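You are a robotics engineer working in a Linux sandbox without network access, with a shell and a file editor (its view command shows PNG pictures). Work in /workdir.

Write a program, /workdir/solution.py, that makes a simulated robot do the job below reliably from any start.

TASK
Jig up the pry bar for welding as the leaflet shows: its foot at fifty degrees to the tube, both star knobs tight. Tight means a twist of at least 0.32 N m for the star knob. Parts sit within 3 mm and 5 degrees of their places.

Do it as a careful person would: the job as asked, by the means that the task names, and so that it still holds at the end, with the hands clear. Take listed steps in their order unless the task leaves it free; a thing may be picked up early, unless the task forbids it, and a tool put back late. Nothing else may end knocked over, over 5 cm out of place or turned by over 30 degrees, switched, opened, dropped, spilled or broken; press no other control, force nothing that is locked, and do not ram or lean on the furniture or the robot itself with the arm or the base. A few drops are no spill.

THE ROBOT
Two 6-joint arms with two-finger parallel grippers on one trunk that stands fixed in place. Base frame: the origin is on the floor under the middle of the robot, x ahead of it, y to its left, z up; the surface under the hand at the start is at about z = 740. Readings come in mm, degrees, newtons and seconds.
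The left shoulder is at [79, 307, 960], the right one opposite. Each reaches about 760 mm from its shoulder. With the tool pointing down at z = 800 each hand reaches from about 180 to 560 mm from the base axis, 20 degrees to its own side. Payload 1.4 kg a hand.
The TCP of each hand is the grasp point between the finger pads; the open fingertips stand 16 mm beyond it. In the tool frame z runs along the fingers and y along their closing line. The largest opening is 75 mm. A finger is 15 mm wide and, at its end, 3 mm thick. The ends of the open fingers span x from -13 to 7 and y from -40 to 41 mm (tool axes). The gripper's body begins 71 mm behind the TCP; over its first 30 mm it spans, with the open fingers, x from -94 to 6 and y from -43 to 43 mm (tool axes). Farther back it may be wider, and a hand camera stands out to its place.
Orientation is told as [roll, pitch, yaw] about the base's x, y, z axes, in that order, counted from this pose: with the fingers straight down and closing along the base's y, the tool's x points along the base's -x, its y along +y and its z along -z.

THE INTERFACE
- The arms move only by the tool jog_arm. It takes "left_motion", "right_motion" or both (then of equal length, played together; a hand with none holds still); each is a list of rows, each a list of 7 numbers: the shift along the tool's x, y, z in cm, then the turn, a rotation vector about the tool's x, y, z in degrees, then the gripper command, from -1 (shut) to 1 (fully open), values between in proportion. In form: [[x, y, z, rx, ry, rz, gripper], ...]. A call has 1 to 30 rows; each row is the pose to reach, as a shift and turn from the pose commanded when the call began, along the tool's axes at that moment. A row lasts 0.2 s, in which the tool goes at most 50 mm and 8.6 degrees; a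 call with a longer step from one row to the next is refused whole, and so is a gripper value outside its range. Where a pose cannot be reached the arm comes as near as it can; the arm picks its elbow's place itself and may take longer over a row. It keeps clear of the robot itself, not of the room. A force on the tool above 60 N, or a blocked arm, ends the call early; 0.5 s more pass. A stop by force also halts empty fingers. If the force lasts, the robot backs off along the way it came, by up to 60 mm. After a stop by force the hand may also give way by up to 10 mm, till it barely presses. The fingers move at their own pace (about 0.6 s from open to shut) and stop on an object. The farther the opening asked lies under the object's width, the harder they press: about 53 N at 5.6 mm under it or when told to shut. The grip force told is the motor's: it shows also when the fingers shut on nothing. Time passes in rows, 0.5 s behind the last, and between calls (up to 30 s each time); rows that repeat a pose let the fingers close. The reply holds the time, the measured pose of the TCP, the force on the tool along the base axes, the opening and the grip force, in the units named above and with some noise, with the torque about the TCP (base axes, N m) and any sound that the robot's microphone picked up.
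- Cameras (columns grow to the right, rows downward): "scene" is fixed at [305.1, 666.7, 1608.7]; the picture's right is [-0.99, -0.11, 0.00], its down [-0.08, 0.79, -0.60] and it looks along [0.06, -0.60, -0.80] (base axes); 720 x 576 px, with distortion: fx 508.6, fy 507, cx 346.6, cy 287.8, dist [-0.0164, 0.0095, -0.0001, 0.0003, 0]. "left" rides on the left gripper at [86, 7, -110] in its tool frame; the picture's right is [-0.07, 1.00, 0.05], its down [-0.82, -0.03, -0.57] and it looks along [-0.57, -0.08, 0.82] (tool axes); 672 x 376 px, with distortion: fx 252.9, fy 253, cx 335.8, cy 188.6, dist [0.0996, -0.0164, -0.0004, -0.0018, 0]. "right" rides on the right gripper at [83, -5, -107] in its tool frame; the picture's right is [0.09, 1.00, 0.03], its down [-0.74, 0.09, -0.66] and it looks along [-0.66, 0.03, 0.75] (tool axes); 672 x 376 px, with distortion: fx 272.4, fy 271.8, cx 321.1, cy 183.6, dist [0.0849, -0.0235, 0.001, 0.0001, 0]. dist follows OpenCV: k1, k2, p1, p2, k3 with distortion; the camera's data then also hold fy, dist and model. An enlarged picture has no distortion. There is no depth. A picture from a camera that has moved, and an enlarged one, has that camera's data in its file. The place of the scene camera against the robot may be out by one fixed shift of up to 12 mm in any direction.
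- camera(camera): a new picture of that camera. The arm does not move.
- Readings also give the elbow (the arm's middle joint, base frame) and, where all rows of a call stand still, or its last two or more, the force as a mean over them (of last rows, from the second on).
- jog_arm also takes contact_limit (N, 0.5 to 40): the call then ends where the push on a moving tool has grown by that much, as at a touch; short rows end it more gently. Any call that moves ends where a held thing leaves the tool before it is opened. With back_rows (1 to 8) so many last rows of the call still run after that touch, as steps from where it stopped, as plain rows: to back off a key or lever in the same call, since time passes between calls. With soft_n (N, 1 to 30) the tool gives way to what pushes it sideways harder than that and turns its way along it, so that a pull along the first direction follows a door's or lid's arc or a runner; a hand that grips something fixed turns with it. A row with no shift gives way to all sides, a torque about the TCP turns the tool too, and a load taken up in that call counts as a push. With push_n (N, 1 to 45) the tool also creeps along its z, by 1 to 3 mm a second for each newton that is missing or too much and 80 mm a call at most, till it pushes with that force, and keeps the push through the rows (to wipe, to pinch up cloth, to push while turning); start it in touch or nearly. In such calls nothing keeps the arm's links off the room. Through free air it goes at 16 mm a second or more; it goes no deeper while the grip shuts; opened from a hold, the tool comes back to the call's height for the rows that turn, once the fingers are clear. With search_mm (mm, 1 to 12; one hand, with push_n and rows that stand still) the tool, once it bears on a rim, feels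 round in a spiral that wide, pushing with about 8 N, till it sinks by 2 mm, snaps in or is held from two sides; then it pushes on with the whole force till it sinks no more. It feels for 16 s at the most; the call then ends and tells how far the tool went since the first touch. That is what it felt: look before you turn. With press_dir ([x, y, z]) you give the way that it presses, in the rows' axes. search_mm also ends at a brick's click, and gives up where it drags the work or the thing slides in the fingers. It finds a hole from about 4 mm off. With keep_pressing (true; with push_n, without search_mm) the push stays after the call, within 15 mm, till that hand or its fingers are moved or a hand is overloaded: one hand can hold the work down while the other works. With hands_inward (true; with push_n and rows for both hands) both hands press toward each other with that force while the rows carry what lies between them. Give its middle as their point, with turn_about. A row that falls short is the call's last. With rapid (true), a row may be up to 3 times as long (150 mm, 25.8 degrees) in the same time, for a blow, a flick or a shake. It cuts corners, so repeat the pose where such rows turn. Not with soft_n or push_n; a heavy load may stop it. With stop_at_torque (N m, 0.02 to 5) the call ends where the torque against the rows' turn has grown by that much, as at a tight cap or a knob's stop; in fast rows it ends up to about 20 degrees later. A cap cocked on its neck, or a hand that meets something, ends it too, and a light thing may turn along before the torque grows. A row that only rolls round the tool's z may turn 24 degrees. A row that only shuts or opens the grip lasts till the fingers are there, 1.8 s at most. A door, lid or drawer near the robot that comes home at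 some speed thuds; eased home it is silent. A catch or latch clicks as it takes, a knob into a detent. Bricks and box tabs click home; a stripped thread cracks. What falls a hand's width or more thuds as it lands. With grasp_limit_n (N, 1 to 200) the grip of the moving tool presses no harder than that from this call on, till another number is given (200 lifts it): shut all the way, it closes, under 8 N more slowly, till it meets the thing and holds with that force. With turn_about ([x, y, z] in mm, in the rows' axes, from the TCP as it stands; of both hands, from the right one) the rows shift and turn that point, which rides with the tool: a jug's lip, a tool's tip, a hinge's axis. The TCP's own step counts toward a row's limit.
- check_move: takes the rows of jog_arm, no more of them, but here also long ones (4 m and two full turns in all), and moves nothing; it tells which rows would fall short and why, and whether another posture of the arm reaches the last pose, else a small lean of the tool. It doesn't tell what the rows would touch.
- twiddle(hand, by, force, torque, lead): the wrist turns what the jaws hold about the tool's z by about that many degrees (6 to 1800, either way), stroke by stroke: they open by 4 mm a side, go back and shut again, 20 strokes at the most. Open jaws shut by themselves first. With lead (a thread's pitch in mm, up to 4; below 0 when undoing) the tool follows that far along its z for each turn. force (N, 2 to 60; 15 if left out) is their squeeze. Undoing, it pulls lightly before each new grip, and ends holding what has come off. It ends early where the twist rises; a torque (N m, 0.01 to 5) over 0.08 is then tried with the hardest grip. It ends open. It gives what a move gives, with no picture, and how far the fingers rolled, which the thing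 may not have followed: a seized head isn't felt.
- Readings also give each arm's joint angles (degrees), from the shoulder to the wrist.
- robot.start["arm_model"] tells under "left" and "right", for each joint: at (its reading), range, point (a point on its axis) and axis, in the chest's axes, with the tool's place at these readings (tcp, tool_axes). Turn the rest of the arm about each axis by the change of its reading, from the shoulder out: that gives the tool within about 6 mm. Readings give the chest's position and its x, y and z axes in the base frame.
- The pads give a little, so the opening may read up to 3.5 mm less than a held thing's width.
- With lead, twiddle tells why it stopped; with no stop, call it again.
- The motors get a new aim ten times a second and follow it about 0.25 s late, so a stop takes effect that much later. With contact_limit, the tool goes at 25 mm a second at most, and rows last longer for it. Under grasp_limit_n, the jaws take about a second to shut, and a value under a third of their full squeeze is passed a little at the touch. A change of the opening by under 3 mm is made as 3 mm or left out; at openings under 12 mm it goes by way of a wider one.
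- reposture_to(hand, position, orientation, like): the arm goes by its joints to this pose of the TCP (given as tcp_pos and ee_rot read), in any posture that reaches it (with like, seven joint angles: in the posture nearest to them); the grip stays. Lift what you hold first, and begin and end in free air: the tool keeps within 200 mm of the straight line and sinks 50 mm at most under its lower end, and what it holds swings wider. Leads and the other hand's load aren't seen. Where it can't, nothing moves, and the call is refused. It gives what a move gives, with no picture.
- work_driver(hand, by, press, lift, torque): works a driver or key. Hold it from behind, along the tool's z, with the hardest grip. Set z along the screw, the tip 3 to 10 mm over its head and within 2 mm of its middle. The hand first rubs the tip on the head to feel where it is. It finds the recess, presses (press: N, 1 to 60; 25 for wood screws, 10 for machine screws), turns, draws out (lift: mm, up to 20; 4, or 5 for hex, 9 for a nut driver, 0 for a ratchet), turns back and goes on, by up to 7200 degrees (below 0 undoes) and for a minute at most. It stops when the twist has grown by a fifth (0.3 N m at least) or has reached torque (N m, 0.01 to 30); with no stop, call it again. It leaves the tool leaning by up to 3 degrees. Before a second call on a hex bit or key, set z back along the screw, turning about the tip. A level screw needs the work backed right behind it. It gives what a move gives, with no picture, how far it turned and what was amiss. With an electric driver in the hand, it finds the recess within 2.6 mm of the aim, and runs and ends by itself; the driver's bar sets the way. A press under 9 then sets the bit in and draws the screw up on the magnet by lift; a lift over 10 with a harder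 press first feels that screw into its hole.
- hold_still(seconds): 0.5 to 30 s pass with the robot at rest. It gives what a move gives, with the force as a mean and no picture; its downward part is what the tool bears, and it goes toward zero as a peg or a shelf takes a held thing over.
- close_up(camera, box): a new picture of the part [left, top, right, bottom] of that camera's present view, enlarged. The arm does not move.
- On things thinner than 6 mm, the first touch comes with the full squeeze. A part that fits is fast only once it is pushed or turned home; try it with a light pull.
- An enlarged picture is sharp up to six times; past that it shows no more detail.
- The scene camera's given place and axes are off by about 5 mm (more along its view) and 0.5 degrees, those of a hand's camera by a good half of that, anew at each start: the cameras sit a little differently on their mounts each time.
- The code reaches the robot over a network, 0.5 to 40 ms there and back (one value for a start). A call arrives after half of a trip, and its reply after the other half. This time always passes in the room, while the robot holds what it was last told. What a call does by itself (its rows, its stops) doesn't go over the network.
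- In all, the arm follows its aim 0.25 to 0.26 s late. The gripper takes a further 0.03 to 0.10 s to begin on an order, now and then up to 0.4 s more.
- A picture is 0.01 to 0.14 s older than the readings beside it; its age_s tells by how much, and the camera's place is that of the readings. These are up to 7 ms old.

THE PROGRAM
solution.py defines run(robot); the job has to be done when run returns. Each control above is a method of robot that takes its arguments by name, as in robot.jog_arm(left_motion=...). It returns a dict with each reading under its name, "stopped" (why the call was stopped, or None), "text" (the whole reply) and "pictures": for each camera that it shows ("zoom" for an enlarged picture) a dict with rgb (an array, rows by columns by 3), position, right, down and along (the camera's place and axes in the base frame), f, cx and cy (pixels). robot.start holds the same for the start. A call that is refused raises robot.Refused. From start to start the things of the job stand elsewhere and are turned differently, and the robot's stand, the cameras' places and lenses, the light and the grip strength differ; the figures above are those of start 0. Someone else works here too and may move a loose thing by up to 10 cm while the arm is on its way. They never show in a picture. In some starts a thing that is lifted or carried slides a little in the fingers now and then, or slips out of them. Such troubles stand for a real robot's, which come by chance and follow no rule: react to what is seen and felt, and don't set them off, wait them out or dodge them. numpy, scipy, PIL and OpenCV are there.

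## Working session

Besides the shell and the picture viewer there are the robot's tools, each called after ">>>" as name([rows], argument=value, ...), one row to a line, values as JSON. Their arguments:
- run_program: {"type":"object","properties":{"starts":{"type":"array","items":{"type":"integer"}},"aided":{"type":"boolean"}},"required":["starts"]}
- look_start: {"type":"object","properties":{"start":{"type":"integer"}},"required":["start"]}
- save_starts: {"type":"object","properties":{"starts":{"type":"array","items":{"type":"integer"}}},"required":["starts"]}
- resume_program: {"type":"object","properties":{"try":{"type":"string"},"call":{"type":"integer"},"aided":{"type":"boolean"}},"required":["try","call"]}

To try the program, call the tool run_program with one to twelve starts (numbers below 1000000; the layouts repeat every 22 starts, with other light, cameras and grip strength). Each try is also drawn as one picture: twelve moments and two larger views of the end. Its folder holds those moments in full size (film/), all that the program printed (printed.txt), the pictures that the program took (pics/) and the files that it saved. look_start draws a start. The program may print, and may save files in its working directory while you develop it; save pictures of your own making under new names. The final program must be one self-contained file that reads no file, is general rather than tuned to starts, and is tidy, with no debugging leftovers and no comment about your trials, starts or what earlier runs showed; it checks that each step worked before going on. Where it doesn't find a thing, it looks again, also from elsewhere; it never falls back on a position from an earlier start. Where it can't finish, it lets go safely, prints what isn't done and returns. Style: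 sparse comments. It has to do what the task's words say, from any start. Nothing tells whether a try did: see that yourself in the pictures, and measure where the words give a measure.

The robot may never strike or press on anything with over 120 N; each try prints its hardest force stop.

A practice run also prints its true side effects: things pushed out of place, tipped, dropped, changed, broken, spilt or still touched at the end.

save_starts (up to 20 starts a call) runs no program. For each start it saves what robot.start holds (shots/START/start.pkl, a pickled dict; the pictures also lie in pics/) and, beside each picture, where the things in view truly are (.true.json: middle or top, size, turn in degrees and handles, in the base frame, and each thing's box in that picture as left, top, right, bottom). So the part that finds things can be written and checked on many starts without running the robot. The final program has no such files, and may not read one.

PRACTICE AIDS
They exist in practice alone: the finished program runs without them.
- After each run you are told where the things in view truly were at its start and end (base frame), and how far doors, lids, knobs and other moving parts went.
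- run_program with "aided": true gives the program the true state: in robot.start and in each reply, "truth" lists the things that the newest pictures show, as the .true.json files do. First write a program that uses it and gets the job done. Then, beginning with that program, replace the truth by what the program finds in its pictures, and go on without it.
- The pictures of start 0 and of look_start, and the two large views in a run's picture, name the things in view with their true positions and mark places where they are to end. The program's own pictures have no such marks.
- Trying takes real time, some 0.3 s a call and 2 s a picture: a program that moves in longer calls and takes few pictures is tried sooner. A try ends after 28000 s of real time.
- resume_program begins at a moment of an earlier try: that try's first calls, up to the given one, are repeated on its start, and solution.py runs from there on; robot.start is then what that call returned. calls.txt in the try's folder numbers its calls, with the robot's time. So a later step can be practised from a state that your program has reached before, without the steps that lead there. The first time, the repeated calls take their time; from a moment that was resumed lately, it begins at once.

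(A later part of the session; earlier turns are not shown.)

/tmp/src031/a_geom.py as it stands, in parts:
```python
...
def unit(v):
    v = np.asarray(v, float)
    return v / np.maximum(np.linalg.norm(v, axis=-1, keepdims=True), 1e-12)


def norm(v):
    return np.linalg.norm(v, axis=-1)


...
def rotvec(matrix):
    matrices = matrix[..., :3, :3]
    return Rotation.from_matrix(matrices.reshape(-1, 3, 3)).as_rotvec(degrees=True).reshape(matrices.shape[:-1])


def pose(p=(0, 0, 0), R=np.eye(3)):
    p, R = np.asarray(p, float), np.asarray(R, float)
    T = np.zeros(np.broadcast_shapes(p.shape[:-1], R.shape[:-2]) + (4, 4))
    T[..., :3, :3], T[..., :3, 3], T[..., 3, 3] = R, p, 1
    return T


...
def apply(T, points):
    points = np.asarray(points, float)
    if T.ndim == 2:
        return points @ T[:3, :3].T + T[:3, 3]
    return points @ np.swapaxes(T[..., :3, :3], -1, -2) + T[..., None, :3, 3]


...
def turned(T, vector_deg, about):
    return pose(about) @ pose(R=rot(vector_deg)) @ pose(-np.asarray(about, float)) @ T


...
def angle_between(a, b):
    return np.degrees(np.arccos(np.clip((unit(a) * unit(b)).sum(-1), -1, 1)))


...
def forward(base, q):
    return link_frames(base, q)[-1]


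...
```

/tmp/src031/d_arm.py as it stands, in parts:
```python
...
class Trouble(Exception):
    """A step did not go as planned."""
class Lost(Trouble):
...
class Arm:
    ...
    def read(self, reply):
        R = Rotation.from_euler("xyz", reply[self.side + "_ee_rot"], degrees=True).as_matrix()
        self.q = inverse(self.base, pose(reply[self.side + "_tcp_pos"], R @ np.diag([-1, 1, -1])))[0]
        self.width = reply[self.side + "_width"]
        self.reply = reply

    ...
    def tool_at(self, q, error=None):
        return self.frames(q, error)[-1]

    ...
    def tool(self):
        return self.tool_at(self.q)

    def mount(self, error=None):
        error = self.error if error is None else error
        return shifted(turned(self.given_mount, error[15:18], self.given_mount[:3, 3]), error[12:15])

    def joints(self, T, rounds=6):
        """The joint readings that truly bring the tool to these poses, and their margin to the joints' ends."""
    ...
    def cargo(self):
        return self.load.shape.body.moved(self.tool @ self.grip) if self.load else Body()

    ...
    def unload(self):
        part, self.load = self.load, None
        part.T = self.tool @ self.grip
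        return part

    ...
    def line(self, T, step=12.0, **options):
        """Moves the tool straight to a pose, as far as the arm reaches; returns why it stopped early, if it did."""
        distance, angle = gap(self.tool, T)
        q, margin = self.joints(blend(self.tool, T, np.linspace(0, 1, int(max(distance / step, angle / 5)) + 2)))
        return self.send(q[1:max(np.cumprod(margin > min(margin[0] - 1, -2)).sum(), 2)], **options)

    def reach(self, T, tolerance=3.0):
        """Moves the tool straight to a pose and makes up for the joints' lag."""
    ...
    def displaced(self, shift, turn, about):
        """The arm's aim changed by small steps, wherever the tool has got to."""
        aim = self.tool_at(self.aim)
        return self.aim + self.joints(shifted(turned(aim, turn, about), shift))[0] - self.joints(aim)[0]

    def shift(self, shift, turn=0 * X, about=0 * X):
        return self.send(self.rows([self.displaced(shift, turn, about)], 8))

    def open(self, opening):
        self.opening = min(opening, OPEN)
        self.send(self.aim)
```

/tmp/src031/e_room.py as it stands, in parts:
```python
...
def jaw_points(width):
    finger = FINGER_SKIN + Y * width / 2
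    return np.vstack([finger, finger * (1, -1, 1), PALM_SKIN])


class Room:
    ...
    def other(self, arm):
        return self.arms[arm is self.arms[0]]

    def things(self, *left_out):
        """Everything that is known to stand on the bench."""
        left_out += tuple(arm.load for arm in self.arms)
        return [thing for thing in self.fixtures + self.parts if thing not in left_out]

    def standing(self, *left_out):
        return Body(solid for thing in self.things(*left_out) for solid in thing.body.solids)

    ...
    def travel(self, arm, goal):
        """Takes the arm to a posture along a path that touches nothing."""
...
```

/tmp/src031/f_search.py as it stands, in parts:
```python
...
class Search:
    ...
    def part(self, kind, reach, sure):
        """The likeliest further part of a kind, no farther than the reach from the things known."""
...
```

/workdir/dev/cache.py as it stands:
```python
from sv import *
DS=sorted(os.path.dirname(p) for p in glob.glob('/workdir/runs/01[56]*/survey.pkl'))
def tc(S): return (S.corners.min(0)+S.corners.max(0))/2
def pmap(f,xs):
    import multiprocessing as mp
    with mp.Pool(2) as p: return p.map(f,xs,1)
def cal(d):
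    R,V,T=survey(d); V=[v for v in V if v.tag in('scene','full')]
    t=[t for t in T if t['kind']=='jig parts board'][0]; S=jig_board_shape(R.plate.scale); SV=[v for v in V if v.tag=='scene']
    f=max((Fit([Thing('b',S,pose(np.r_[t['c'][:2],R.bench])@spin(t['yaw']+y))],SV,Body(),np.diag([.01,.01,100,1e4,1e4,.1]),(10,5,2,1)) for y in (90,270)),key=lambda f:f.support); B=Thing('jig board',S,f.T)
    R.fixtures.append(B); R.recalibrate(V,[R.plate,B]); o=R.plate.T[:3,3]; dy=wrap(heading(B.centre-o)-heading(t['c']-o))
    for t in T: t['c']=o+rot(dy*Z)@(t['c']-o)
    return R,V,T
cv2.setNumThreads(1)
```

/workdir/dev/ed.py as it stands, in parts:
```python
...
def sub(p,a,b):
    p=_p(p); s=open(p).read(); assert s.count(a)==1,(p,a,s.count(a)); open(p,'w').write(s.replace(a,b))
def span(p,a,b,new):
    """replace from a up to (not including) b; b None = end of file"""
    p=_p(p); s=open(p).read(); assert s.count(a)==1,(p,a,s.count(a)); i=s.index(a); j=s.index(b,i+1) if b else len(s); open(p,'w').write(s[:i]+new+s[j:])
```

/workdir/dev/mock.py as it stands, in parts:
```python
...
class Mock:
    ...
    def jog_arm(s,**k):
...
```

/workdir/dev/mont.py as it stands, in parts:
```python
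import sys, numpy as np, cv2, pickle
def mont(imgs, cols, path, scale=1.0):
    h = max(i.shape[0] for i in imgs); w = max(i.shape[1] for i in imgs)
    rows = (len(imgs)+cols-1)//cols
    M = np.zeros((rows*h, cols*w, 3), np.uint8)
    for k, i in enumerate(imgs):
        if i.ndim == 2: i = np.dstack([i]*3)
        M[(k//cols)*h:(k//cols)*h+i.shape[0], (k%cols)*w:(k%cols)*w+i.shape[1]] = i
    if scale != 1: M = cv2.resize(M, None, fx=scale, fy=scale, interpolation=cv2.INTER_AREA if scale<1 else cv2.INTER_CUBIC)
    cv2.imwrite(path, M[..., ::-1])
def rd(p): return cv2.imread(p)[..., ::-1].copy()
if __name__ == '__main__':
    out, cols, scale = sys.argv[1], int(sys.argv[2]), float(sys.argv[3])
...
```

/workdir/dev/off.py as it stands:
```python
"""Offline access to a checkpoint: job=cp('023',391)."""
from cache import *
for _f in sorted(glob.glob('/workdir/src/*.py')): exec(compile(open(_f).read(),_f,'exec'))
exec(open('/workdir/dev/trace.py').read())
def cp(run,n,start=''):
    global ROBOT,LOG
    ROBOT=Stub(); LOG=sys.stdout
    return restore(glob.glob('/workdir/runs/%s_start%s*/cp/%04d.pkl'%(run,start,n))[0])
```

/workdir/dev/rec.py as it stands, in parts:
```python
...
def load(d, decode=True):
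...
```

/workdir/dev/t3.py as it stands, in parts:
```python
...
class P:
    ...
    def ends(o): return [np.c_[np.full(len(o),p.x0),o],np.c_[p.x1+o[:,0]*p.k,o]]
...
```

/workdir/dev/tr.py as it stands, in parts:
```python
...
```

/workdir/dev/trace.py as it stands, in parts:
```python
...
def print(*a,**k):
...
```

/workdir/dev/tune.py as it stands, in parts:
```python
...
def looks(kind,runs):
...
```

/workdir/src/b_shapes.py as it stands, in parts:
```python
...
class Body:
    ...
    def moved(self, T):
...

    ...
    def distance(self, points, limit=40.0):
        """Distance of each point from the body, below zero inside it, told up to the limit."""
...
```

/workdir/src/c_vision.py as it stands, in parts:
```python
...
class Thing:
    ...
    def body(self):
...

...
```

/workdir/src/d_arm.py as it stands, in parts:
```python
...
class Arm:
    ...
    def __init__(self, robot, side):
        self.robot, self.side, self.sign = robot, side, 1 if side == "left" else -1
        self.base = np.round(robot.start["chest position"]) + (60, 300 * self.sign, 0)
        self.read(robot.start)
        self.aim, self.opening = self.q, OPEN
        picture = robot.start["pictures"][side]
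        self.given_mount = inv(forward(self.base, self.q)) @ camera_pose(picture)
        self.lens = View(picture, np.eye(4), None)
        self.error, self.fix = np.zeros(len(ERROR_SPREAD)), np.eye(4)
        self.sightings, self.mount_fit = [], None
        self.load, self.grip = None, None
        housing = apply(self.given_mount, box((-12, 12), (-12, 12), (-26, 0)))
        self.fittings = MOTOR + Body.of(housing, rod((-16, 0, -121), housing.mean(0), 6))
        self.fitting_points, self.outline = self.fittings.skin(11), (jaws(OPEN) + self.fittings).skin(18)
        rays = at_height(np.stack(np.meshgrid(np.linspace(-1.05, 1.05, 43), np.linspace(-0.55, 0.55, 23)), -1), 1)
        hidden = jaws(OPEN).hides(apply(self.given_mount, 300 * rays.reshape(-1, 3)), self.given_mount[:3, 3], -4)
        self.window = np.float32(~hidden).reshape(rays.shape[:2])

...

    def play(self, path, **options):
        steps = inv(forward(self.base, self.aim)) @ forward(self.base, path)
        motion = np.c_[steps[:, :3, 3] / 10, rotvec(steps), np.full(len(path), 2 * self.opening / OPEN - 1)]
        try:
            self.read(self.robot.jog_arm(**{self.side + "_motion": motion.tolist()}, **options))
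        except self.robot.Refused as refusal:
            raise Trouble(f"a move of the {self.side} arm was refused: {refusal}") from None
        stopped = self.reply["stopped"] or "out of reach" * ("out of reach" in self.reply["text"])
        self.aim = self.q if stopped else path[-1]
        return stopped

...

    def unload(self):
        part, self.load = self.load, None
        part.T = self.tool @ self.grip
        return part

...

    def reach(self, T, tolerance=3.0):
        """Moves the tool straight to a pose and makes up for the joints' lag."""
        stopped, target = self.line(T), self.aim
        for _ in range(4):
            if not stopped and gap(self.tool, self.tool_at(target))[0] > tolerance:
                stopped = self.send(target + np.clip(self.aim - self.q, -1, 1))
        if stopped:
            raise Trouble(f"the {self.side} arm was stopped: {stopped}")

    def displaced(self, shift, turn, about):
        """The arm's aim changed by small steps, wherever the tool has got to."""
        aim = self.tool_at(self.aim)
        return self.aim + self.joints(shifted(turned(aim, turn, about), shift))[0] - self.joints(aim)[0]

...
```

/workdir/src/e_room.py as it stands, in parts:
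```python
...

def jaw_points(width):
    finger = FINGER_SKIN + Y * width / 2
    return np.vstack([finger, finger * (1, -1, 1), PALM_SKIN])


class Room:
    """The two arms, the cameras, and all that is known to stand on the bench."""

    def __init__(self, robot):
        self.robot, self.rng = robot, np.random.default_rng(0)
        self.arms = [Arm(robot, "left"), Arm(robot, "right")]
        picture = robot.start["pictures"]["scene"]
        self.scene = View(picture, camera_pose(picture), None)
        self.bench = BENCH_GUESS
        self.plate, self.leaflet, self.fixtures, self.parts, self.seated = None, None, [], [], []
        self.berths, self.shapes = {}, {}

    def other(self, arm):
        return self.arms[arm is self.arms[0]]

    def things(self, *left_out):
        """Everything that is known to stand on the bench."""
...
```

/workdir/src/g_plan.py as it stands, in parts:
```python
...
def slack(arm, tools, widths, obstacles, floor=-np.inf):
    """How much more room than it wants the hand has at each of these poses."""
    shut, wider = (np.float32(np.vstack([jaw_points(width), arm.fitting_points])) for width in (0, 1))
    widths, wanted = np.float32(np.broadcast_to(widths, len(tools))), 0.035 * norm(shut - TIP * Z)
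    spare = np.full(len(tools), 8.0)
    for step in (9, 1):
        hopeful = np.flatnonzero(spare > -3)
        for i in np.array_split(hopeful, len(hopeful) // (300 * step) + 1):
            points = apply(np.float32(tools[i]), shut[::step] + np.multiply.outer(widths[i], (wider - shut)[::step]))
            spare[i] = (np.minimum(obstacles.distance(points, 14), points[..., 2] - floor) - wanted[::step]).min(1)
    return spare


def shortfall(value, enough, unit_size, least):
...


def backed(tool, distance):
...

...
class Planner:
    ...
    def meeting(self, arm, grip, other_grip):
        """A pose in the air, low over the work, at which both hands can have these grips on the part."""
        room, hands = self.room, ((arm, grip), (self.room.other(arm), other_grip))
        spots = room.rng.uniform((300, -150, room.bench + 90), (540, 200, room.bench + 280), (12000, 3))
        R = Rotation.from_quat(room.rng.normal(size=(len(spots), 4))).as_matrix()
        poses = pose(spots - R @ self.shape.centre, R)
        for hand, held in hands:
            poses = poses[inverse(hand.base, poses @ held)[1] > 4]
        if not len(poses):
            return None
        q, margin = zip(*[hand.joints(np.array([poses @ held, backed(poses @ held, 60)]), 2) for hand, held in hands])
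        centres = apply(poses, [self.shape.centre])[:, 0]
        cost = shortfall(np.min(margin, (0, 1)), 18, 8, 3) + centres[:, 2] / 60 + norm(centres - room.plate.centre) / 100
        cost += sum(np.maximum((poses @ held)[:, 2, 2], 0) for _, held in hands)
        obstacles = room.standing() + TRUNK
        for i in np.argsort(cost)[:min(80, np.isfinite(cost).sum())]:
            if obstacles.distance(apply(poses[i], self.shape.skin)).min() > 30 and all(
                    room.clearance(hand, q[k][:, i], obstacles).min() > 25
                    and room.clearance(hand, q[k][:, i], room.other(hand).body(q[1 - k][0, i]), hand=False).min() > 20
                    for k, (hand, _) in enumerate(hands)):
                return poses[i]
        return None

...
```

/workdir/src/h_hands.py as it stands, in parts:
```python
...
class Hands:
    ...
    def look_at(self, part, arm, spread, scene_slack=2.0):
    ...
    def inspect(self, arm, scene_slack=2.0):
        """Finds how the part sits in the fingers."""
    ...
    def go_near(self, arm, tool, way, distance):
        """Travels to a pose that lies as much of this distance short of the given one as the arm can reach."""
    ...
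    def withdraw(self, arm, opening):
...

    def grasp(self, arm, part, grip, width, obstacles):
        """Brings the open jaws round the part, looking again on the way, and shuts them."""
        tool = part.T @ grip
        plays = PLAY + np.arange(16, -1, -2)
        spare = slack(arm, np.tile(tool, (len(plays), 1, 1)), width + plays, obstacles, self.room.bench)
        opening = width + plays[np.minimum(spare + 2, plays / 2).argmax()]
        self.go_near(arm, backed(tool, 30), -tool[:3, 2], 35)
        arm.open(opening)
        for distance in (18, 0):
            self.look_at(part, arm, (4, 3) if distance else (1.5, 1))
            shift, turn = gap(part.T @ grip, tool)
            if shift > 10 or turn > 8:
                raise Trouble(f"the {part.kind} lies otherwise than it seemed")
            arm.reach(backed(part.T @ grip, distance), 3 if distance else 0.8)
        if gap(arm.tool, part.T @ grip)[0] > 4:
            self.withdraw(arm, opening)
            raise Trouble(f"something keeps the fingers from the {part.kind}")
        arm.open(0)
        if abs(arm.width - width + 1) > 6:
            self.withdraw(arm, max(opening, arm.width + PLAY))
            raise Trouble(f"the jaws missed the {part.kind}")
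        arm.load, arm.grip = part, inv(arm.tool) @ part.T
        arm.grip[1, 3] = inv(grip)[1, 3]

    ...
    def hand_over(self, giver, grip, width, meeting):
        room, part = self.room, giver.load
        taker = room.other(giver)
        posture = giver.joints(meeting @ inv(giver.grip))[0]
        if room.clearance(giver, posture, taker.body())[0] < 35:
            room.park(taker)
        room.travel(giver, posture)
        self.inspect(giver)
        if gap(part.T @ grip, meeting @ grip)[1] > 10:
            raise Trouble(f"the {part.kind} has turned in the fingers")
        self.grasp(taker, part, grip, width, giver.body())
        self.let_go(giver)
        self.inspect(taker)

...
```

```bash
cd /workdir; python3 dev/tr.py 032_start55 'foot,handle' 574 600 | cut -c1-200; ls runs/032_start55/o | awk -F_ '$1>=575 && $1<=600' | tr '\n' ' '; python3 dev/mont.py /tmp/m.png 2 0.7 runs/032_start55/o/0572_foot.jpg runs/032_start55/o/0585_jig.jpg runs/032_start55/o/0598_foot.jpg runs/032_start59/o/0596_tube.jpg; sed -n '/^def part_shapes/,/^def finger/p' src/b_shapes.py; grep -n 'HOLE\|^STUD' src/b_shapes.py src/c_vision.py | head
```

```text
574 foot [503 170 833] y144 t8 z803
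574 handle [516  18 790] y94 t0 z780
575 foot [504 170 831] y144 t8 z800
577 foot [505 170 828] y144 t8 z798
578 foot [504 170 824] y144 t8 z793
579 foot [505 170 821] y144 t8 z790
580 foot [504 170 818] y144 t8 z787
581 foot [503 170 814] y144 t8 z783
583 foot [493 173 811] y144 t8 z780
584 foot [494 173 813] y144 t9 z782
586 foot [486 178 814] y144 t8 z783
587 foot [486 179 814] y144 t9 z783
588 foot [488 178 813] y144 t9 z782
589 foot [490 177 810] y144 t8 z780
590 foot [490 177 808] y144 t10 z776
591 foot [490 178 803] y144 t14 z766
592 foot [490 178 802] y144 t15 z765
593 foot [489 177 802] y144 t15 z765
594 foot [489 177 802] y143 t15 z765
595 foot [496 175 832] y143 t16 z793
599 foot [500 161 824] y143 t10 z791
599 handle [516  16 790] y93 t0 z780
0576_jig.jpg 0582_jig.jpg 0585_jig.jpg 0596_jig.jpg 0598_foot.jpg 0600_jig.jpg def part_shapes(scale):
    def peg(radius, length, centre=(0, 0)):
        return lathe([(radius, 0), (radius, 1.2 - length), (radius - 1.2, -length)], centre, 20)

    def tube_ends(section):
        return np.c_[np.full(len(section), -202), section], np.c_[77.7 + 0.839 * section[:, 0], section]

    wall = np.array([(x, y, z) for x in (-14, 14) for y, z in ((20.5, 0), (28, 0), (28, 27.9), (23, 27.9), (20.5, 24.2))])
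    arc = np.radians([-30, -15, -10, -5, 0, 5, 10, 15, 30])
    lobe = np.c_[np.cos(arc), np.sin(arc)] * (17.8 + 2.18 * np.cos(6 * arc))[:, None]
    star = [apply(spin(a), prism(np.vstack([lobe, -lobe]), 8, 20.75)) for a in (0, 60, 120)]
    mouths = list(zip(tube_ends(SQUARE * (18.2, 8.4) + (0, 10)), (-X, unit((1, -0.839, 0)))))
    return {
        "pin": Shape([lathe([(9.3, 0), (10, 0.7), (10, 31.2), (9.4, 31.8)])], [peg(6, 13)], scale=scale),
        "chill": Shape([prism(circle(15.9, 32), 0, 15)], [peg(6, 12)], scale=scale),
        "saddle": Shape([box((-14, 14), (-28, 28), (0, 14.7)), wall, wall * (1, -1, 1)],
                        [np.vstack([at_height(7 * SQUARE), at_height(6.5 * SQUARE, -12)])], scale=scale),
        "block": Shape([prism(BLOCK_OUTLINE, 0, 26)], [peg(6, 12), peg(6, 12, (34, 12))], scale=scale, step=3),
        "tube": Shape([np.vstack(tube_ends(SQUARE * (19.8, 9.2) + (0, 10)))], (), bore(10.5, 0.3, 19.7) + mouths,
                      scale, 4),
        "sleeve": Shape([prism(circle(10.05, 28), 0, 34)], (), bore(7.35, 0, 34), scale),
        "foot": Shape([prism(FOOT_OUTLINE, 0, 43.8)], (), bore(7.6, 0, 43.8, (20.9, -11.9)), scale, 3),
        "strap": Shape([prism(rounded_box((-11, 11), (-54, 44), 2), 35, 44.8), box((-11, 11), (28, 44), (0, 35))],
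                       [peg(4, 7, (0, 36))], bore(4.9, 35, 44.8), scale, 3),
        "knob": Shape(star, [prism(circle(9.65, 24), 0, 8)], bore(4.35, 0, 20.75), scale, smooth=0.3),
    }


def jig_board_shape(scale):
    rims = [circle(7.6, 12, c) for c in ((-125, 70), (-125, 15), (-125, -40), (-47, -18), (-35, -52))]
    rims += [8 * SQUARE + (x, 65) for x in (-45, 45)]
    return Shape([box((-160, 160), (-105, 105), (0, 18))], [box((30, 46), (-100, 20), (18, 52.5))],
                 [(at_height(rim, 18), Z) for rim in rims], scale, 6)


def bar_board_shape(stretch=1.0):
    rails = [box((x - 8, x + 8), (19, 93), (12, 24)) for x in (-108, 108)]
    return Shape([box((-160, 160), (-105, 105), (0, 12))], rails, scale=stretch, step=6)


def leaflet_shape(scale=1.0):
    face = np.array([(x, y, z) for y in (-224, 224) for x, z in ((0, 0), (151, 283), (170, 0))])
    return Shape([face], scale=scale, step=12)


# The hand in its tool frame; a finger's y counts from the face of its pad.
TIP = 15.2
FINGER_TIP = box((-6.5, 5.9), (0, 2.9), [TIP])
FINGER_KNEE = np.array([(6, 0.3, -12), (6, 7.7, -12), (-30, 0.8, -12), (-30, 7.7, -12)])
FINGER_ROOT = np.array([(6, 3, -51), (6, 23.9, -51), (-70, 5, -51), (-70, 22, -51)])
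FINGER = [np.vstack([FINGER_TIP, FINGER_KNEE]), np.vstack([FINGER_KNEE, FINGER_ROOT]),
          np.vstack([box((-94, 6), (5, 24), (-64, -51)), box([-57], (5, 19), [-39])])]
FINGERS = [Body.of(*[cloud * (1, side, 1) for cloud in FINGER]) for side in (1, -1)]
PALM = Body.of(box((-94, 6), (-43, 43), (-86, -59)))
MOTOR = Body.of(rod((-44, 0, -86), (-44, 0, -195), 30))
LINKS = [Body.of(rod((0, 0, -100), (0, 0, 35), 48)),
         Body.of(box((-35, 35), (-45, 45), (-35, 299))),
         Body.of(box((-92, -28), (-35, 35), (-20, 277)), box((-92, 35), (-45, 45), (-35, 70))),
         Body.of(box((-100, 32), (-35, 35), (20, 108)))]
TRUNK = Body.of(box((-70, 165), (-422, 422), (815, 862)), rod((0, 0, 0), (0, 0, 820), 90),
                rod((-32, 0, 860), (-32, 0, 1560), 26), box((-90, 40), (-110, 110), (1540, 1680)))


def jaws(width):
    return FINGERS[0].moved(pose(Y * width / 2)) + FINGERS[1].moved(pose(-Y * width / 2)) + PALM


def finger_shape(width):
src/b_shapes.py:225:PIN_HOLES = [(-182.8, -48), (87.7, -89.2), (154.45, -33.9)]
src/b_shapes.py:226:SADDLE_HOLES = [(-125, -48), (-35, -48)]
src/b_shapes.py:227:CHILL_HOLE = (30, -48)
src/b_shapes.py:228:BLOCK_HOLES = [(86, 4), (120, 16)]
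src/b_shapes.py:229:SPARE_HOLES = [(-175, 60), (30, 60), (170, -75)]
src/b_shapes.py:230:HEEL_HOLES = [(-125, 30), (-35, 30)]
src/b_shapes.py:231:STUDS = [(-125, -6), (-35, -6)]
src/b_shapes.py:232:HOLES = at_height(PIN_HOLES + SADDLE_HOLES + [CHILL_HOLE] + BLOCK_HOLES + SPARE_HOLES + HEEL_HOLES)
src/b_shapes.py:241:    rings = [(c, 12.2) for c in PIN_HOLES] + [(CHILL_HOLE, 11.7)] + [(c, 10.7) for c in BLOCK_HOLES]
src/c_vision.py:487:    for a, b in itertools.combinations(HOLES[[0, 2, 3, 5, 7, 8, 9, 10]], 2):
```

View /tmp/m.png

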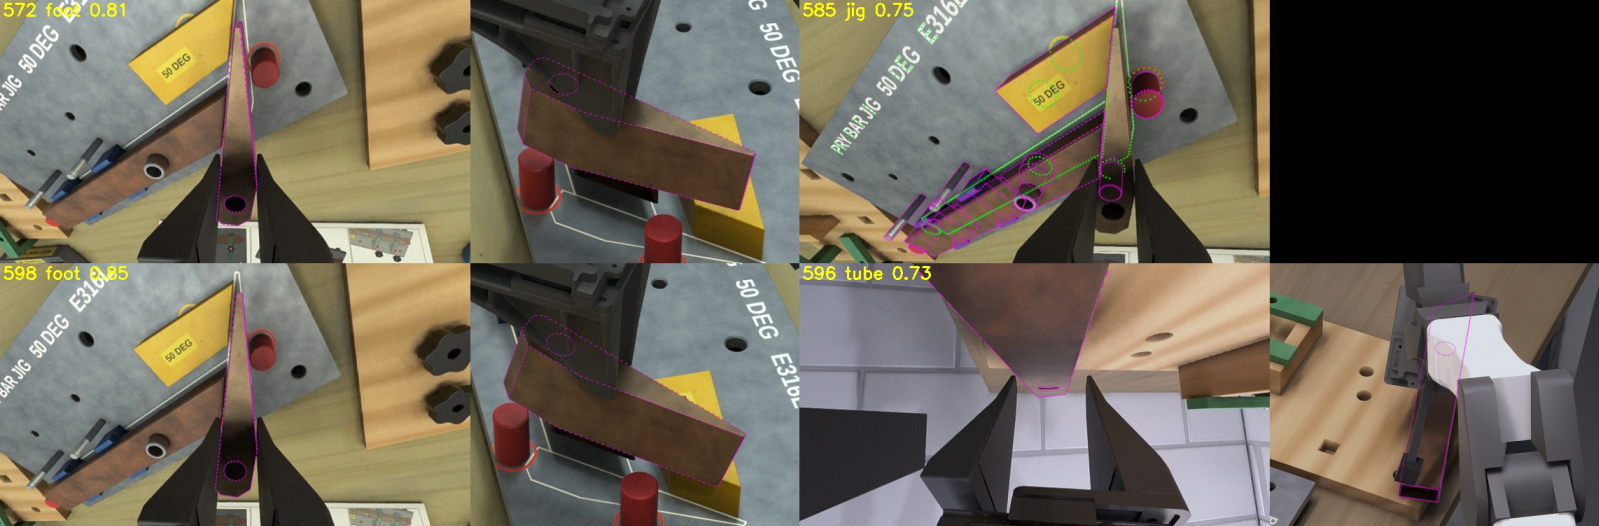

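```bash
cd /workdir/dev; cat > /tmp/q2.py <<'E'
exec(open('/workdir/dev/off.py').read())
job=cp('032',584,'59'); R=job.room; arm=R.arms[0]
f=open('/workdir/runs/032_start59/looks.pkl','rb')
while True:
    try: l=pickle.load(f)
    except EOFError: break
    if l['n'] in (589,596,608,612,620):
        cam=l['views'][0]['T']; tool=cam@inv(arm.mount()); body=R.shapes['tube'].body.moved(l['T'])
        print(l['n'],'cam in part',apply(inv(l['T']),cam[:3,3]),'tcp',apply(inv(l['T']),tool[:3,3]),'lean',angle_between(tool[:3,2],-Z),'gap',body.distance(apply(tool,arm.fitting_points)).min(), tool[:3,3], [ (t.kind,round(float(t.body.distance(apply(tool,arm.outline)).min()),1)) for t in R.things() if t.body.distance(apply(tool,arm.outline)).min()<30])
print(arm.given_mount, arm.error)
E
PYTHONPATH=. python3 /tmp/q2.py; python3 mont.py /tmp/m.png 2 0.7 ../runs/032_start59/o/0589_tube.jpg ../runs/032_start59/o/0612_tube.jpg
```

```text
Traceback (most recent call last):
  File "/tmp/q2.py", line 1, in <module>
    exec(open('/workdir/dev/off.py').read())
    ~~~~^^^^^^^^^^^^^^^^^^^^^^^^^^^^^^^^^^^^
  File "<string>", line 2, in <module>
  File "/workdir/dev/cache.py", line 1, in <module>
    from sv import *
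  File "/workdir/dev/sv.py", line 1, in <module>
    from lib import *
  File "/workdir/dev/lib.py", line 3, in <module>
    for _f in sorted(glob.glob('/workdir/src/*.py')): exec(compile(open(_f).read(),_f,'exec'))
                                                      ~~~~^^^^^^^^^^^^^^^^^^^^^^^^^^^^^^^^^^^^
  File "/workdir/src/a_geom.py", line 7, in <module>
    import cv2
ModuleNotFoundError: No module named 'cv2'
```

View /tmp/m.png

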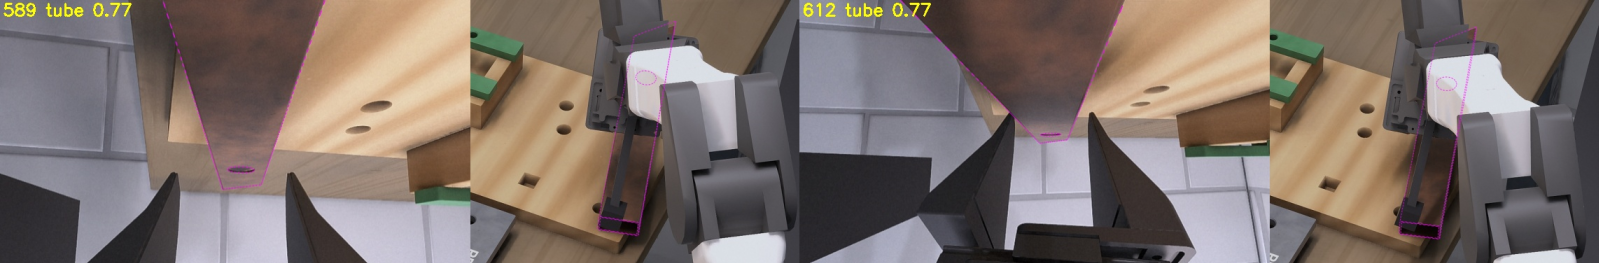

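```bash
cd /workdir/dev; sed -i '1i import sys; sys.path.insert(0,"/workdir/dev")' off.py; python3 /tmp/q2.py; cat t10.py; cat world.py | head -40; ls ../worlds
```

```text
589 cam in part [-251.41   -2.17  -60.84] tcp [-122.31    2.55  -43.89] lean 45.344334249239964 gap 40.0 [ 297.56 -272.85  822.06] []
596 cam in part [-209.08   -9.31  -30.93] tcp [-79.68  -4.67 -16.4 ] lean 46.35008967405902 gap 19.280946454078503 [ 308.25 -314.4   793.99] [('board', 28.5), ('tube', 12.6)]
608 cam in part [-245.15   -4.55  -61.4 ] tcp [-116.25    0.65  -43.13] lean 44.782819607688054 gap 40.0 [ 300.36 -278.55  821.9 ] []
612 cam in part [-216.1    -6.66  -28.88] tcp [-87.25  -2.27  -9.97] lean 44.86824757188915 gap 17.652300494843757 [ 304.8  -307.35  789.02] [('board', 23.5), ('tube', 15.5)]
620 cam in part [-200.07   -6.29  -14.88] tcp [-70.98  -0.4    1.81] lean 44.08287023618158 gap 2.9373958146409223 [ 302.04 -318.62  805.  ] [('tube', 22.6)]
[[  -0.05   -0.81   -0.59   84.08]
 [   0.99    0.01   -0.1     4.69]
 [   0.09   -0.59    0.8  -109.26]
 [   0.      0.      0.      1.  ]] [ 0.25  0.39  0.09 -1.05  1.13  4.43 -1.06 -3.04  5.65  0.14  0.3   0.36 -5.69  0.8   5.33 -0.24 -0.03  0.07  0.06 -0.02 -0.19  0.02 -0.07 -0.26  0.39 -0.02]
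from world import *
def go(d):
    R=world(d); out=[]; done=[]; t0=time.time(); P={k:Planner(R,k) for k in KIT}; t1=time.time()
    for k,xy,z,yaw in STEPS_:
        goal=R.plate.at(xy,z,yaw); ps=[p for p in R.parts if p.kind==k and p not in done]
        if not ps: continue
        p=ps[0]; pl=P[k]; ob=R.standing(p)+TRUNK
        S={a:pl.holds(a,p.T@pl.symmetry,ob,False) for a in R.arms}; E={a:pl.holds(a,goal@(ROUND if k=='knob' else pl.symmetry),ob,True,None,TIP_FIRST[::2] if k=='foot' else ()) for a in R.arms}
        r=pl.route(S,E); f=lambda H:''.join(a.side[0] for a in R.arms if H[a])
        out.append('%s:%s'%(k[:2],'%s%.0f'%(''.join(a.side[0] for a,_ in r.legs),r.cost) if r else f(S)+'>'+f(E))); p.T=goal; done.append(p)
    return d[-2:]+' '+' '.join(out)+' %.0f+%.0fs'%(t1-t0,time.time()-t1)+(str({k:len(p.grips) for k,p in P.items()}) if d==DS[0] else '')
print('\n'.join(pmap(go,[d for d in DS if d[-2:] in sys.argv[1:]] or DS)))
from cache import *
def world(d):
    f='/tmp/room_%s.pkl'%d[-2:]
    W=pickle.load(open('/workdir/worlds/world_%s.pkl'%d[-2:],'rb')); L=load(d,False); r=Stub(); r.start=dict(L[0][2],pictures={k:dict(p,rgb=cv2.imdecode(p['rgb'],1)) for k,p in L[0][2]['pictures'].items()})
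    R=Room(r); R.fixtures=W['fixtures']; R.plate,R.leaflet=R.fixtures[:2]; R.bench=R.plate.T[2,3]-PLATE_TOP*R.plate.scale; R.shapes=part_shapes(R.plate.scale)
    R.parts=[Thing(k,R.shapes[k],T) for k,T in W['parts']]
    for a,e in zip(R.arms,W['err']): a.error[:22]=e[:22]; a.error[22:len(e)-1]=e[22:-1]
    for a in R.arms: R.berths[a]=a.q=a.aim=R.choose_berth(a,R.likely_spots(200))
    return R
STEPS_=[('chill',CHILL_HOLE,0,0)]+[('saddle',h,0,0) for h in SADDLE_HOLES]+[('pin',h,0,0) for h in PIN_HOLES]+[('block',BLOCK_HOLES[0],0,0),('tube',CHILL_HOLE,15,0),('sleeve',CHILL_HOLE,15,0),('foot',(86.6,-74.4),0,50)]+[('strap',h,0,0) for h in STUDS]+[('knob',h,52,0) for h in STUDS]
world_44.pkl
world_46.pkl
world_47.pkl
world_48.pkl
world_49.pkl
world_50.pkl
world_51.pkl
world_52.pkl
world_53.pkl
world_54.pkl
world_55.pkl
world_56.pkl
world_57.pkl
world_58.pkl
world_59.pkl
world_60.pkl
world_61.pkl
world_62.pkl
world_64.pkl
world_65.pkl
world_67.pkl
```

```bash
cd /workdir; cat dev/ed.py; cp -r src /tmp/src_032; cat > /tmp/e1.py <<'E'
exec(open('/workdir/dev/ed.py').read())
sub('d','''        self.load, self.grip = None, None
        housing''','''        self.partner, self.load, self.grip = None, None, None
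        housing''')
span('d','    def play(self, path','    def unload(self)','''    def eased(self, path):
        """The waypoints, with the tool leaned as little as keeps the joints off their ends."""
        tools = self.tool_at(path)
        if self.joints(tools, 3)[1].min() > 0:
            return path
        turns = np.multiply.outer(np.outer(np.arange(0, 7, 0.5), (1, -1)).ravel(), rot(path[:, :1] * Z) @ Y)
        q, margin = self.joints(turned(tools, turns, tools[:, :3, 3]))
        best = (np.minimum(margin, -0.5) - norm(turns) / 10).argmax(0)
        return np.clip(path + q[best, np.arange(len(path))] - q[0], LOW - 1, HIGH + 1)

    def play(self, path, **options):
        steps = inv(forward(self.base, self.aim)) @ forward(self.base, path)
        motion = np.c_[steps[:, :3, 3] / 10, rotvec(steps), np.full(len(path), 2 * self.opening / OPEN - 1)]
        try:
            reply = self.robot.jog_arm(**{self.side + "_motion": motion.tolist()}, **options)
            for arm in (self, self.partner):
                arm.read(reply)
            stopped = reply["stopped"] or "out of reach" * ("out of reach" in reply["text"])
            self.aim = self.q if stopped else path[-1]
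            if stopped and not reply["stopped"]:
                position, orientation, like = (reply[self.side + key] for key in ("_tcp_pos", "_ee_rot", "_joint angles"))
                self.robot.reposture_to(hand=self.side, position=position, orientation=orientation, like=like)
        except self.robot.Refused as refusal:
            raise Trouble(f"a move of the {self.side} arm was refused: {refusal}") from None
        return stopped

    def send(self, path, **options):
        """Plays joint waypoints, one a row; returns why the arm stopped early, if it did."""
        path = self.eased(np.reshape(path, (-1, 6)))
        for rows in np.array_split(path, -(-len(path) // 30)):
            if stopped := self.play(rows, **options):
                break
        if stopped and self.load:
            self.play([self.aim] * 4)
        if self.load and self.width < 2.5:
            raise Lost(self.unload())
        return stopped

''')
span('d','    def reach(self, T','    def displaced(self','''    def reach(self, T, tolerance=3.0):
        """Moves the tool straight to a pose and makes up for the joints' lag, but does not push on if held up."""
        stopped, last_miss = self.line(T), np.inf
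        for _ in range(4):
            miss = (T - self.tool)[:3, 3]
            if stopped or norm(miss) < tolerance or norm(miss) > max(4, 0.8 * last_miss):
                break
            last_miss, turn = norm(miss), rotvec(T @ inv(self.tool))
            stopped = self.shift(unit(miss) * min(norm(miss), 8), unit(turn) * np.clip(norm(turn) - 0.7, 0, 2), T[:3, 3])
        if stopped:
            raise Trouble(f"the {self.side} arm was stopped: {stopped}")

''')
sub('e','''        picture = robot.start["pictures"]["scene"]
        self.scene''','''        self.arms[0].partner, self.arms[1].partner = self.arms[::-1]
        picture = robot.start["pictures"]["scene"]
        self.scene''')
sub('e','''    def other(self, arm):
        return self.arms[arm is self.arms[0]]

''','')
E
python3 /tmp/e1.py; grep -n 'other(' src/*.py dev/*.py | cut -c1-170
```

```text
import os; os.chdir('/workdir')
import glob as _g
def _p(p): return p if '/' in p or '.' in p else _g.glob('src/%s_*.py'%p)[0]
def sub(p,a,b):
    p=_p(p); s=open(p).read(); assert s.count(a)==1,(p,a,s.count(a)); open(p,'w').write(s.replace(a,b))
def span(p,a,b,new):
    """replace from a up to (not including) b; b None = end of file"""
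    p=_p(p); s=open(p).read(); assert s.count(a)==1,(p,a,s.count(a)); i=s.index(a); j=s.index(b,i+1) if b else len(s); open(p,'w').write(s[:i]+new+s[j:])
src/e_room.py:47:        other = self.other(arm)
src/g_plan.py:134:            gaps = self.room.clearance(arm, q[:, i], obstacles + self.room.parked(self.room.other(arm)), hand=False)
src/g_plan.py:141:        taker = self.room.other(arm)
src/g_plan.py:152:        room, hands = self.room, ((arm, grip), (self.room.other(arm), other_grip))
src/g_plan.py:168:                    and room.clearance(hand, q[k][:, i], room.other(hand).body(q[1 - k][0, i]), hand=False).min() > 20
src/g_plan.py:177:        return [Route(route.cost + cost + other.cost, route.legs + [(self.room.other(arm), other._replace(grip=grip))])
src/g_plan.py:194:            found += [route for chain in chains for route in self.extended(chain, finals[self.room.other(chain.legs[-1][0])])]
src/h_hands.py:133:        self.room.park(self.room.other(arm))
src/h_hands.py:144:        taker = room.other(giver)
src/h_hands.py:201:        self.room.park(self.room.other(arm))
src/h_hands.py:240:        self.room.park(self.room.other(arm))
src/h_hands.py:254:            free &= room.clearance(arm, q[0], obstacles + room.parked(room.other(arm)), hand=False) > 15
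src/h_hands.py:265:        self.room.park(self.room.other(arm))
```

```bash
cd /workdir; sed -i -E 's/(self\.room|room|self)\.other\((arm|hand|giver)\)/\2.partner/g; s/self\.room\.other\(chain\.legs\[-1\]\[0\]\)/chain.legs[-1][0].partner/' src/*.py; cat > /tmp/e2.py <<'E'
exec(open('/workdir/dev/ed.py').read())
sub('e','''        other = arm.partner
        return self.standing() + other.body() + other.cargo() + TRUNK''','''        return self.standing() + arm.partner.body() + arm.partner.cargo() + TRUNK''')
span('h','    def grasp(self, arm','        arm.open(0)\n        if abs(arm.width - width','''    def grasp(self, arm, part, grip, width, obstacles):
        """Brings the open jaws round the part, looking again on the way, and shuts them."""
        tool, plays, distances = part.T @ grip, np.arange(PLAY, 50, 2), np.arange(16, 46, 3)
        spare = np.array([obstacles.distance(apply(tool, finger_points(width + play))).min() for play in plays])
        opening = width + max(plays[np.cumprod(spare > min(spare[0] - 1, 0)).sum() - 1] / 2 + 1, PLAY)
        pads = apply(grip @ pose(np.outer(distances, -Z)), PAD)
        standoff = distances[np.minimum(part.shape.body.distance(pads).min(1), 4).argmax()]
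        self.go_near(arm, backed(tool, standoff + 12), -tool[:3, 2], 35)
        arm.open(opening)
        for distance in (standoff, 0):
            self.look_at(part, arm, (4, 3) if distance else (1.5, 1))
            shift, turn = gap(part.T @ grip, tool)
            if shift > 10 or turn > 8:
                raise Trouble(f"the {part.kind} lies otherwise than it seemed")
            if not distance and abs((inv(part.T @ grip) @ arm.tool)[1, 3]) > (opening - width) / 4:
                arm.reach(backed(part.T @ grip, standoff), 1.5)
            arm.reach(backed(part.T @ grip, distance), 3 if distance else 0.8)
        if gap(arm.tool, part.T @ grip)[0] > 4:
            self.withdraw(arm, opening)
            raise Trouble(f"something keeps the fingers from the {part.kind}")
''')
span('e','def jaw_points(width)','class Room','''def finger_points(width):
    finger = FINGER_SKIN + Y * width / 2
    return np.vstack([finger, finger * (1, -1, 1)])


''')
sub('g','np.vstack([jaw_points(width), arm.fitting_points])','np.vstack([finger_points(width), PALM_SKIN, arm.fitting_points])')
sub('h','''        room.travel(giver, posture)
        self.inspect(giver)''','''        room.travel(giver, posture)
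        giver.reach(meeting @ inv(giver.grip), 6)
        self.inspect(giver)''')
sub('g','''        cost += sum(np.maximum((poses @ held)[:, 2, 2], 0) for _, held in hands)
''','''        cost += sum(np.maximum((poses @ held)[:, 2, 2], 0) for _, held in hands)
        cost += shortfall(90 - np.abs(q)[..., 4].max((0, 1)), 40, 12, 8)
''')
E
python3 /tmp/e2.py; grep -n 'jaw_points\|other(' src/*.py dev/*.py; cd dev; time python3 t10.py
```

```text
44 ch:r6 sa:rl8 sa:r2 pi:r2 pi:l3 pi:r6 bl:>lr tu:lr12 sl:l6 fo:l12 st:rlr11 st:rlr11 kn:l3 kn:l2 1+7s{'block': 1976, 'strap': 1086, 'saddle': 1451, 'pin': 266, 'tube': 819, 'knob': 282, 'chill': 226, 'foot': 1510, 'sleeve': 216}
46 ch:>lr sa:l4 sa:rl6 pi:l3 pi:l2 pi:r2 bl:rl9 tu:l4 sl:l4 fo:l8 st:l14 st:rlrl17 kn:l2 kn:l2 1+6s
47 ch:r5 sa:l1 sa:l2 pi:l2 pi:l2 pi:l2 bl:r2 tu:l4 sl:l4 fo:l8 st:rlrl16 st:l11 kn:l3 kn:l2 2+8s
48 ch:r6 sa:rlrl15 sa:l4 pi:l2 pi:r2 pi:r3 bl:r4 tu:l5 sl:l4 fo:l12 st:rl8 st:r8 kn:l3 kn:l3 1+8s
49 ch:r6 sa:rlrl17 sa:r7 pi:l6 pi:l2 pi:r2 bl:r2 tu:l5 sl:l4 fo:l9 st:r> st:rlr13 kn:l6 kn:l3 1+7s
50 ch:l10 sa:l3 sa:l4 pi:l3 pi:l2 pi:lr9 bl:r9 tu:lrl13 sl:l4 fo:l8 st:lr> st:>l kn:l2 kn:l2 1+6s
51 ch:>lr sa:r8 sa:r4 pi:r12 pi:rl9 pi:rl9 bl:rlr13 tu:l5 sl:l4 fo:lrl20 st:rlrl17 st:r6 kn:l3 kn:l2 1+7s
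52 ch:r4 sa:r2 sa:r2 pi:rl7 pi:r2 pi:rl8 bl:rlr13 tu:lrl13 sl:l4 fo:l12 st:r6 st:r2 kn:l3 kn:l6 1+9s
53 ch:r6 sa:rlrl16 sa:r5 pi:l6 pi:r2 pi:r2 bl:r5 tu:l5 sl:l4 fo:l10 st:rlrl17 st:r10 kn:l3 kn:l2 1+9s
55 ch:r6 sa:r3 sa:r2 pi:rl11 pi:l3 pi:l2 bl:rl9 tu:lrl13 sl:l4 fo:l9 st:rlr11 st:rlr11 kn:l3 kn:l2 1+6s
54 ch:r11 sa:rl7 sa:r3 pi:r6 pi:r2 pi:r2 bl:rlrl19 tu:lr12 sl:l4 fo:r15 st:r11 st:r6 kn:l2 kn:l2 1+8s
56 ch:l4 sa:l4 sa:l2 pi:l3 pi:l2 pi:r2 bl:l2 tu:rl8 sl:r6 fo:l8 st:l4 st:l3 kn:l6 kn:r6 1+6s
57 ch:r6 sa:r7 sa:r4 pi:rl9 pi:r7 pi:r2 bl:r6 tu:l4 sl:l4 fo:lrl18 st:>lr st:r6 kn:l2 kn:>lr 1+9s
58 ch:r4 sa:rlr13 sa:rl6 pi:rl7 pi:r2 pi:rl11 bl:r2 tu:l4 sl:l5 fo:lrl21 st:rlrl16 st:r4 kn:l3 kn:l8 1+9s
59 ch:r9 sa:r5 sa:r3 pi:r2 pi:l6 pi:l2 bl:rlr16 tu:lrlr19 sl:l6 fo:l12 st:rlr11 st:rlr11 kn:l6 kn:l3 2+6s
60 ch:r4 sa:l5 sa:l2 pi:l6 pi:r2 pi:r2 bl:rlr12 tu:l5 sl:l6 fo:l13 st:rlrl16 st:r11 kn:l6 kn:l3 1+7s
61 ch:r5 sa:r4 sa:rl6 pi:r6 pi:r2 pi:r7 bl:r2 tu:l5 sl:l4 fo:lrl17 st:r8 st:r4 kn:l2 kn:l2 1+8s
62 ch:r4 sa:l4 sa:r4 pi:rl13 pi:r7 pi:>lr bl:r2 tu:l10 sl:lr8 fo:l10 st:rlrl17 st:l14 kn:>lr kn:l6 1+7s
64 ch:l9 sa:l7 sa:l2 pi:l6 pi:l2 pi:l2 bl:lrl14 tu:lrl13 sl:l4 fo:l11 st:r> st:l6 kn:l6 kn:l2 1+6s
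65 ch:r6 sa:l1 sa:l3 pi:l2 pi:l2 pi:lr8 bl:l3 tu:l4 sl:l4 fo:l8 st:rlrl16 st:l12 kn:l2 1+6s
67 ch:r10 sa:l1 sa:r4 pi:l6 pi:r2 pi:r2 bl:r3 tu:l4 sl:l4 fo:>lr st:rl17 st:rlr16 kn:l2 kn:l2 1+7s
real	1m39.370s
user	2m18.334s
sys	0m1.104s
```

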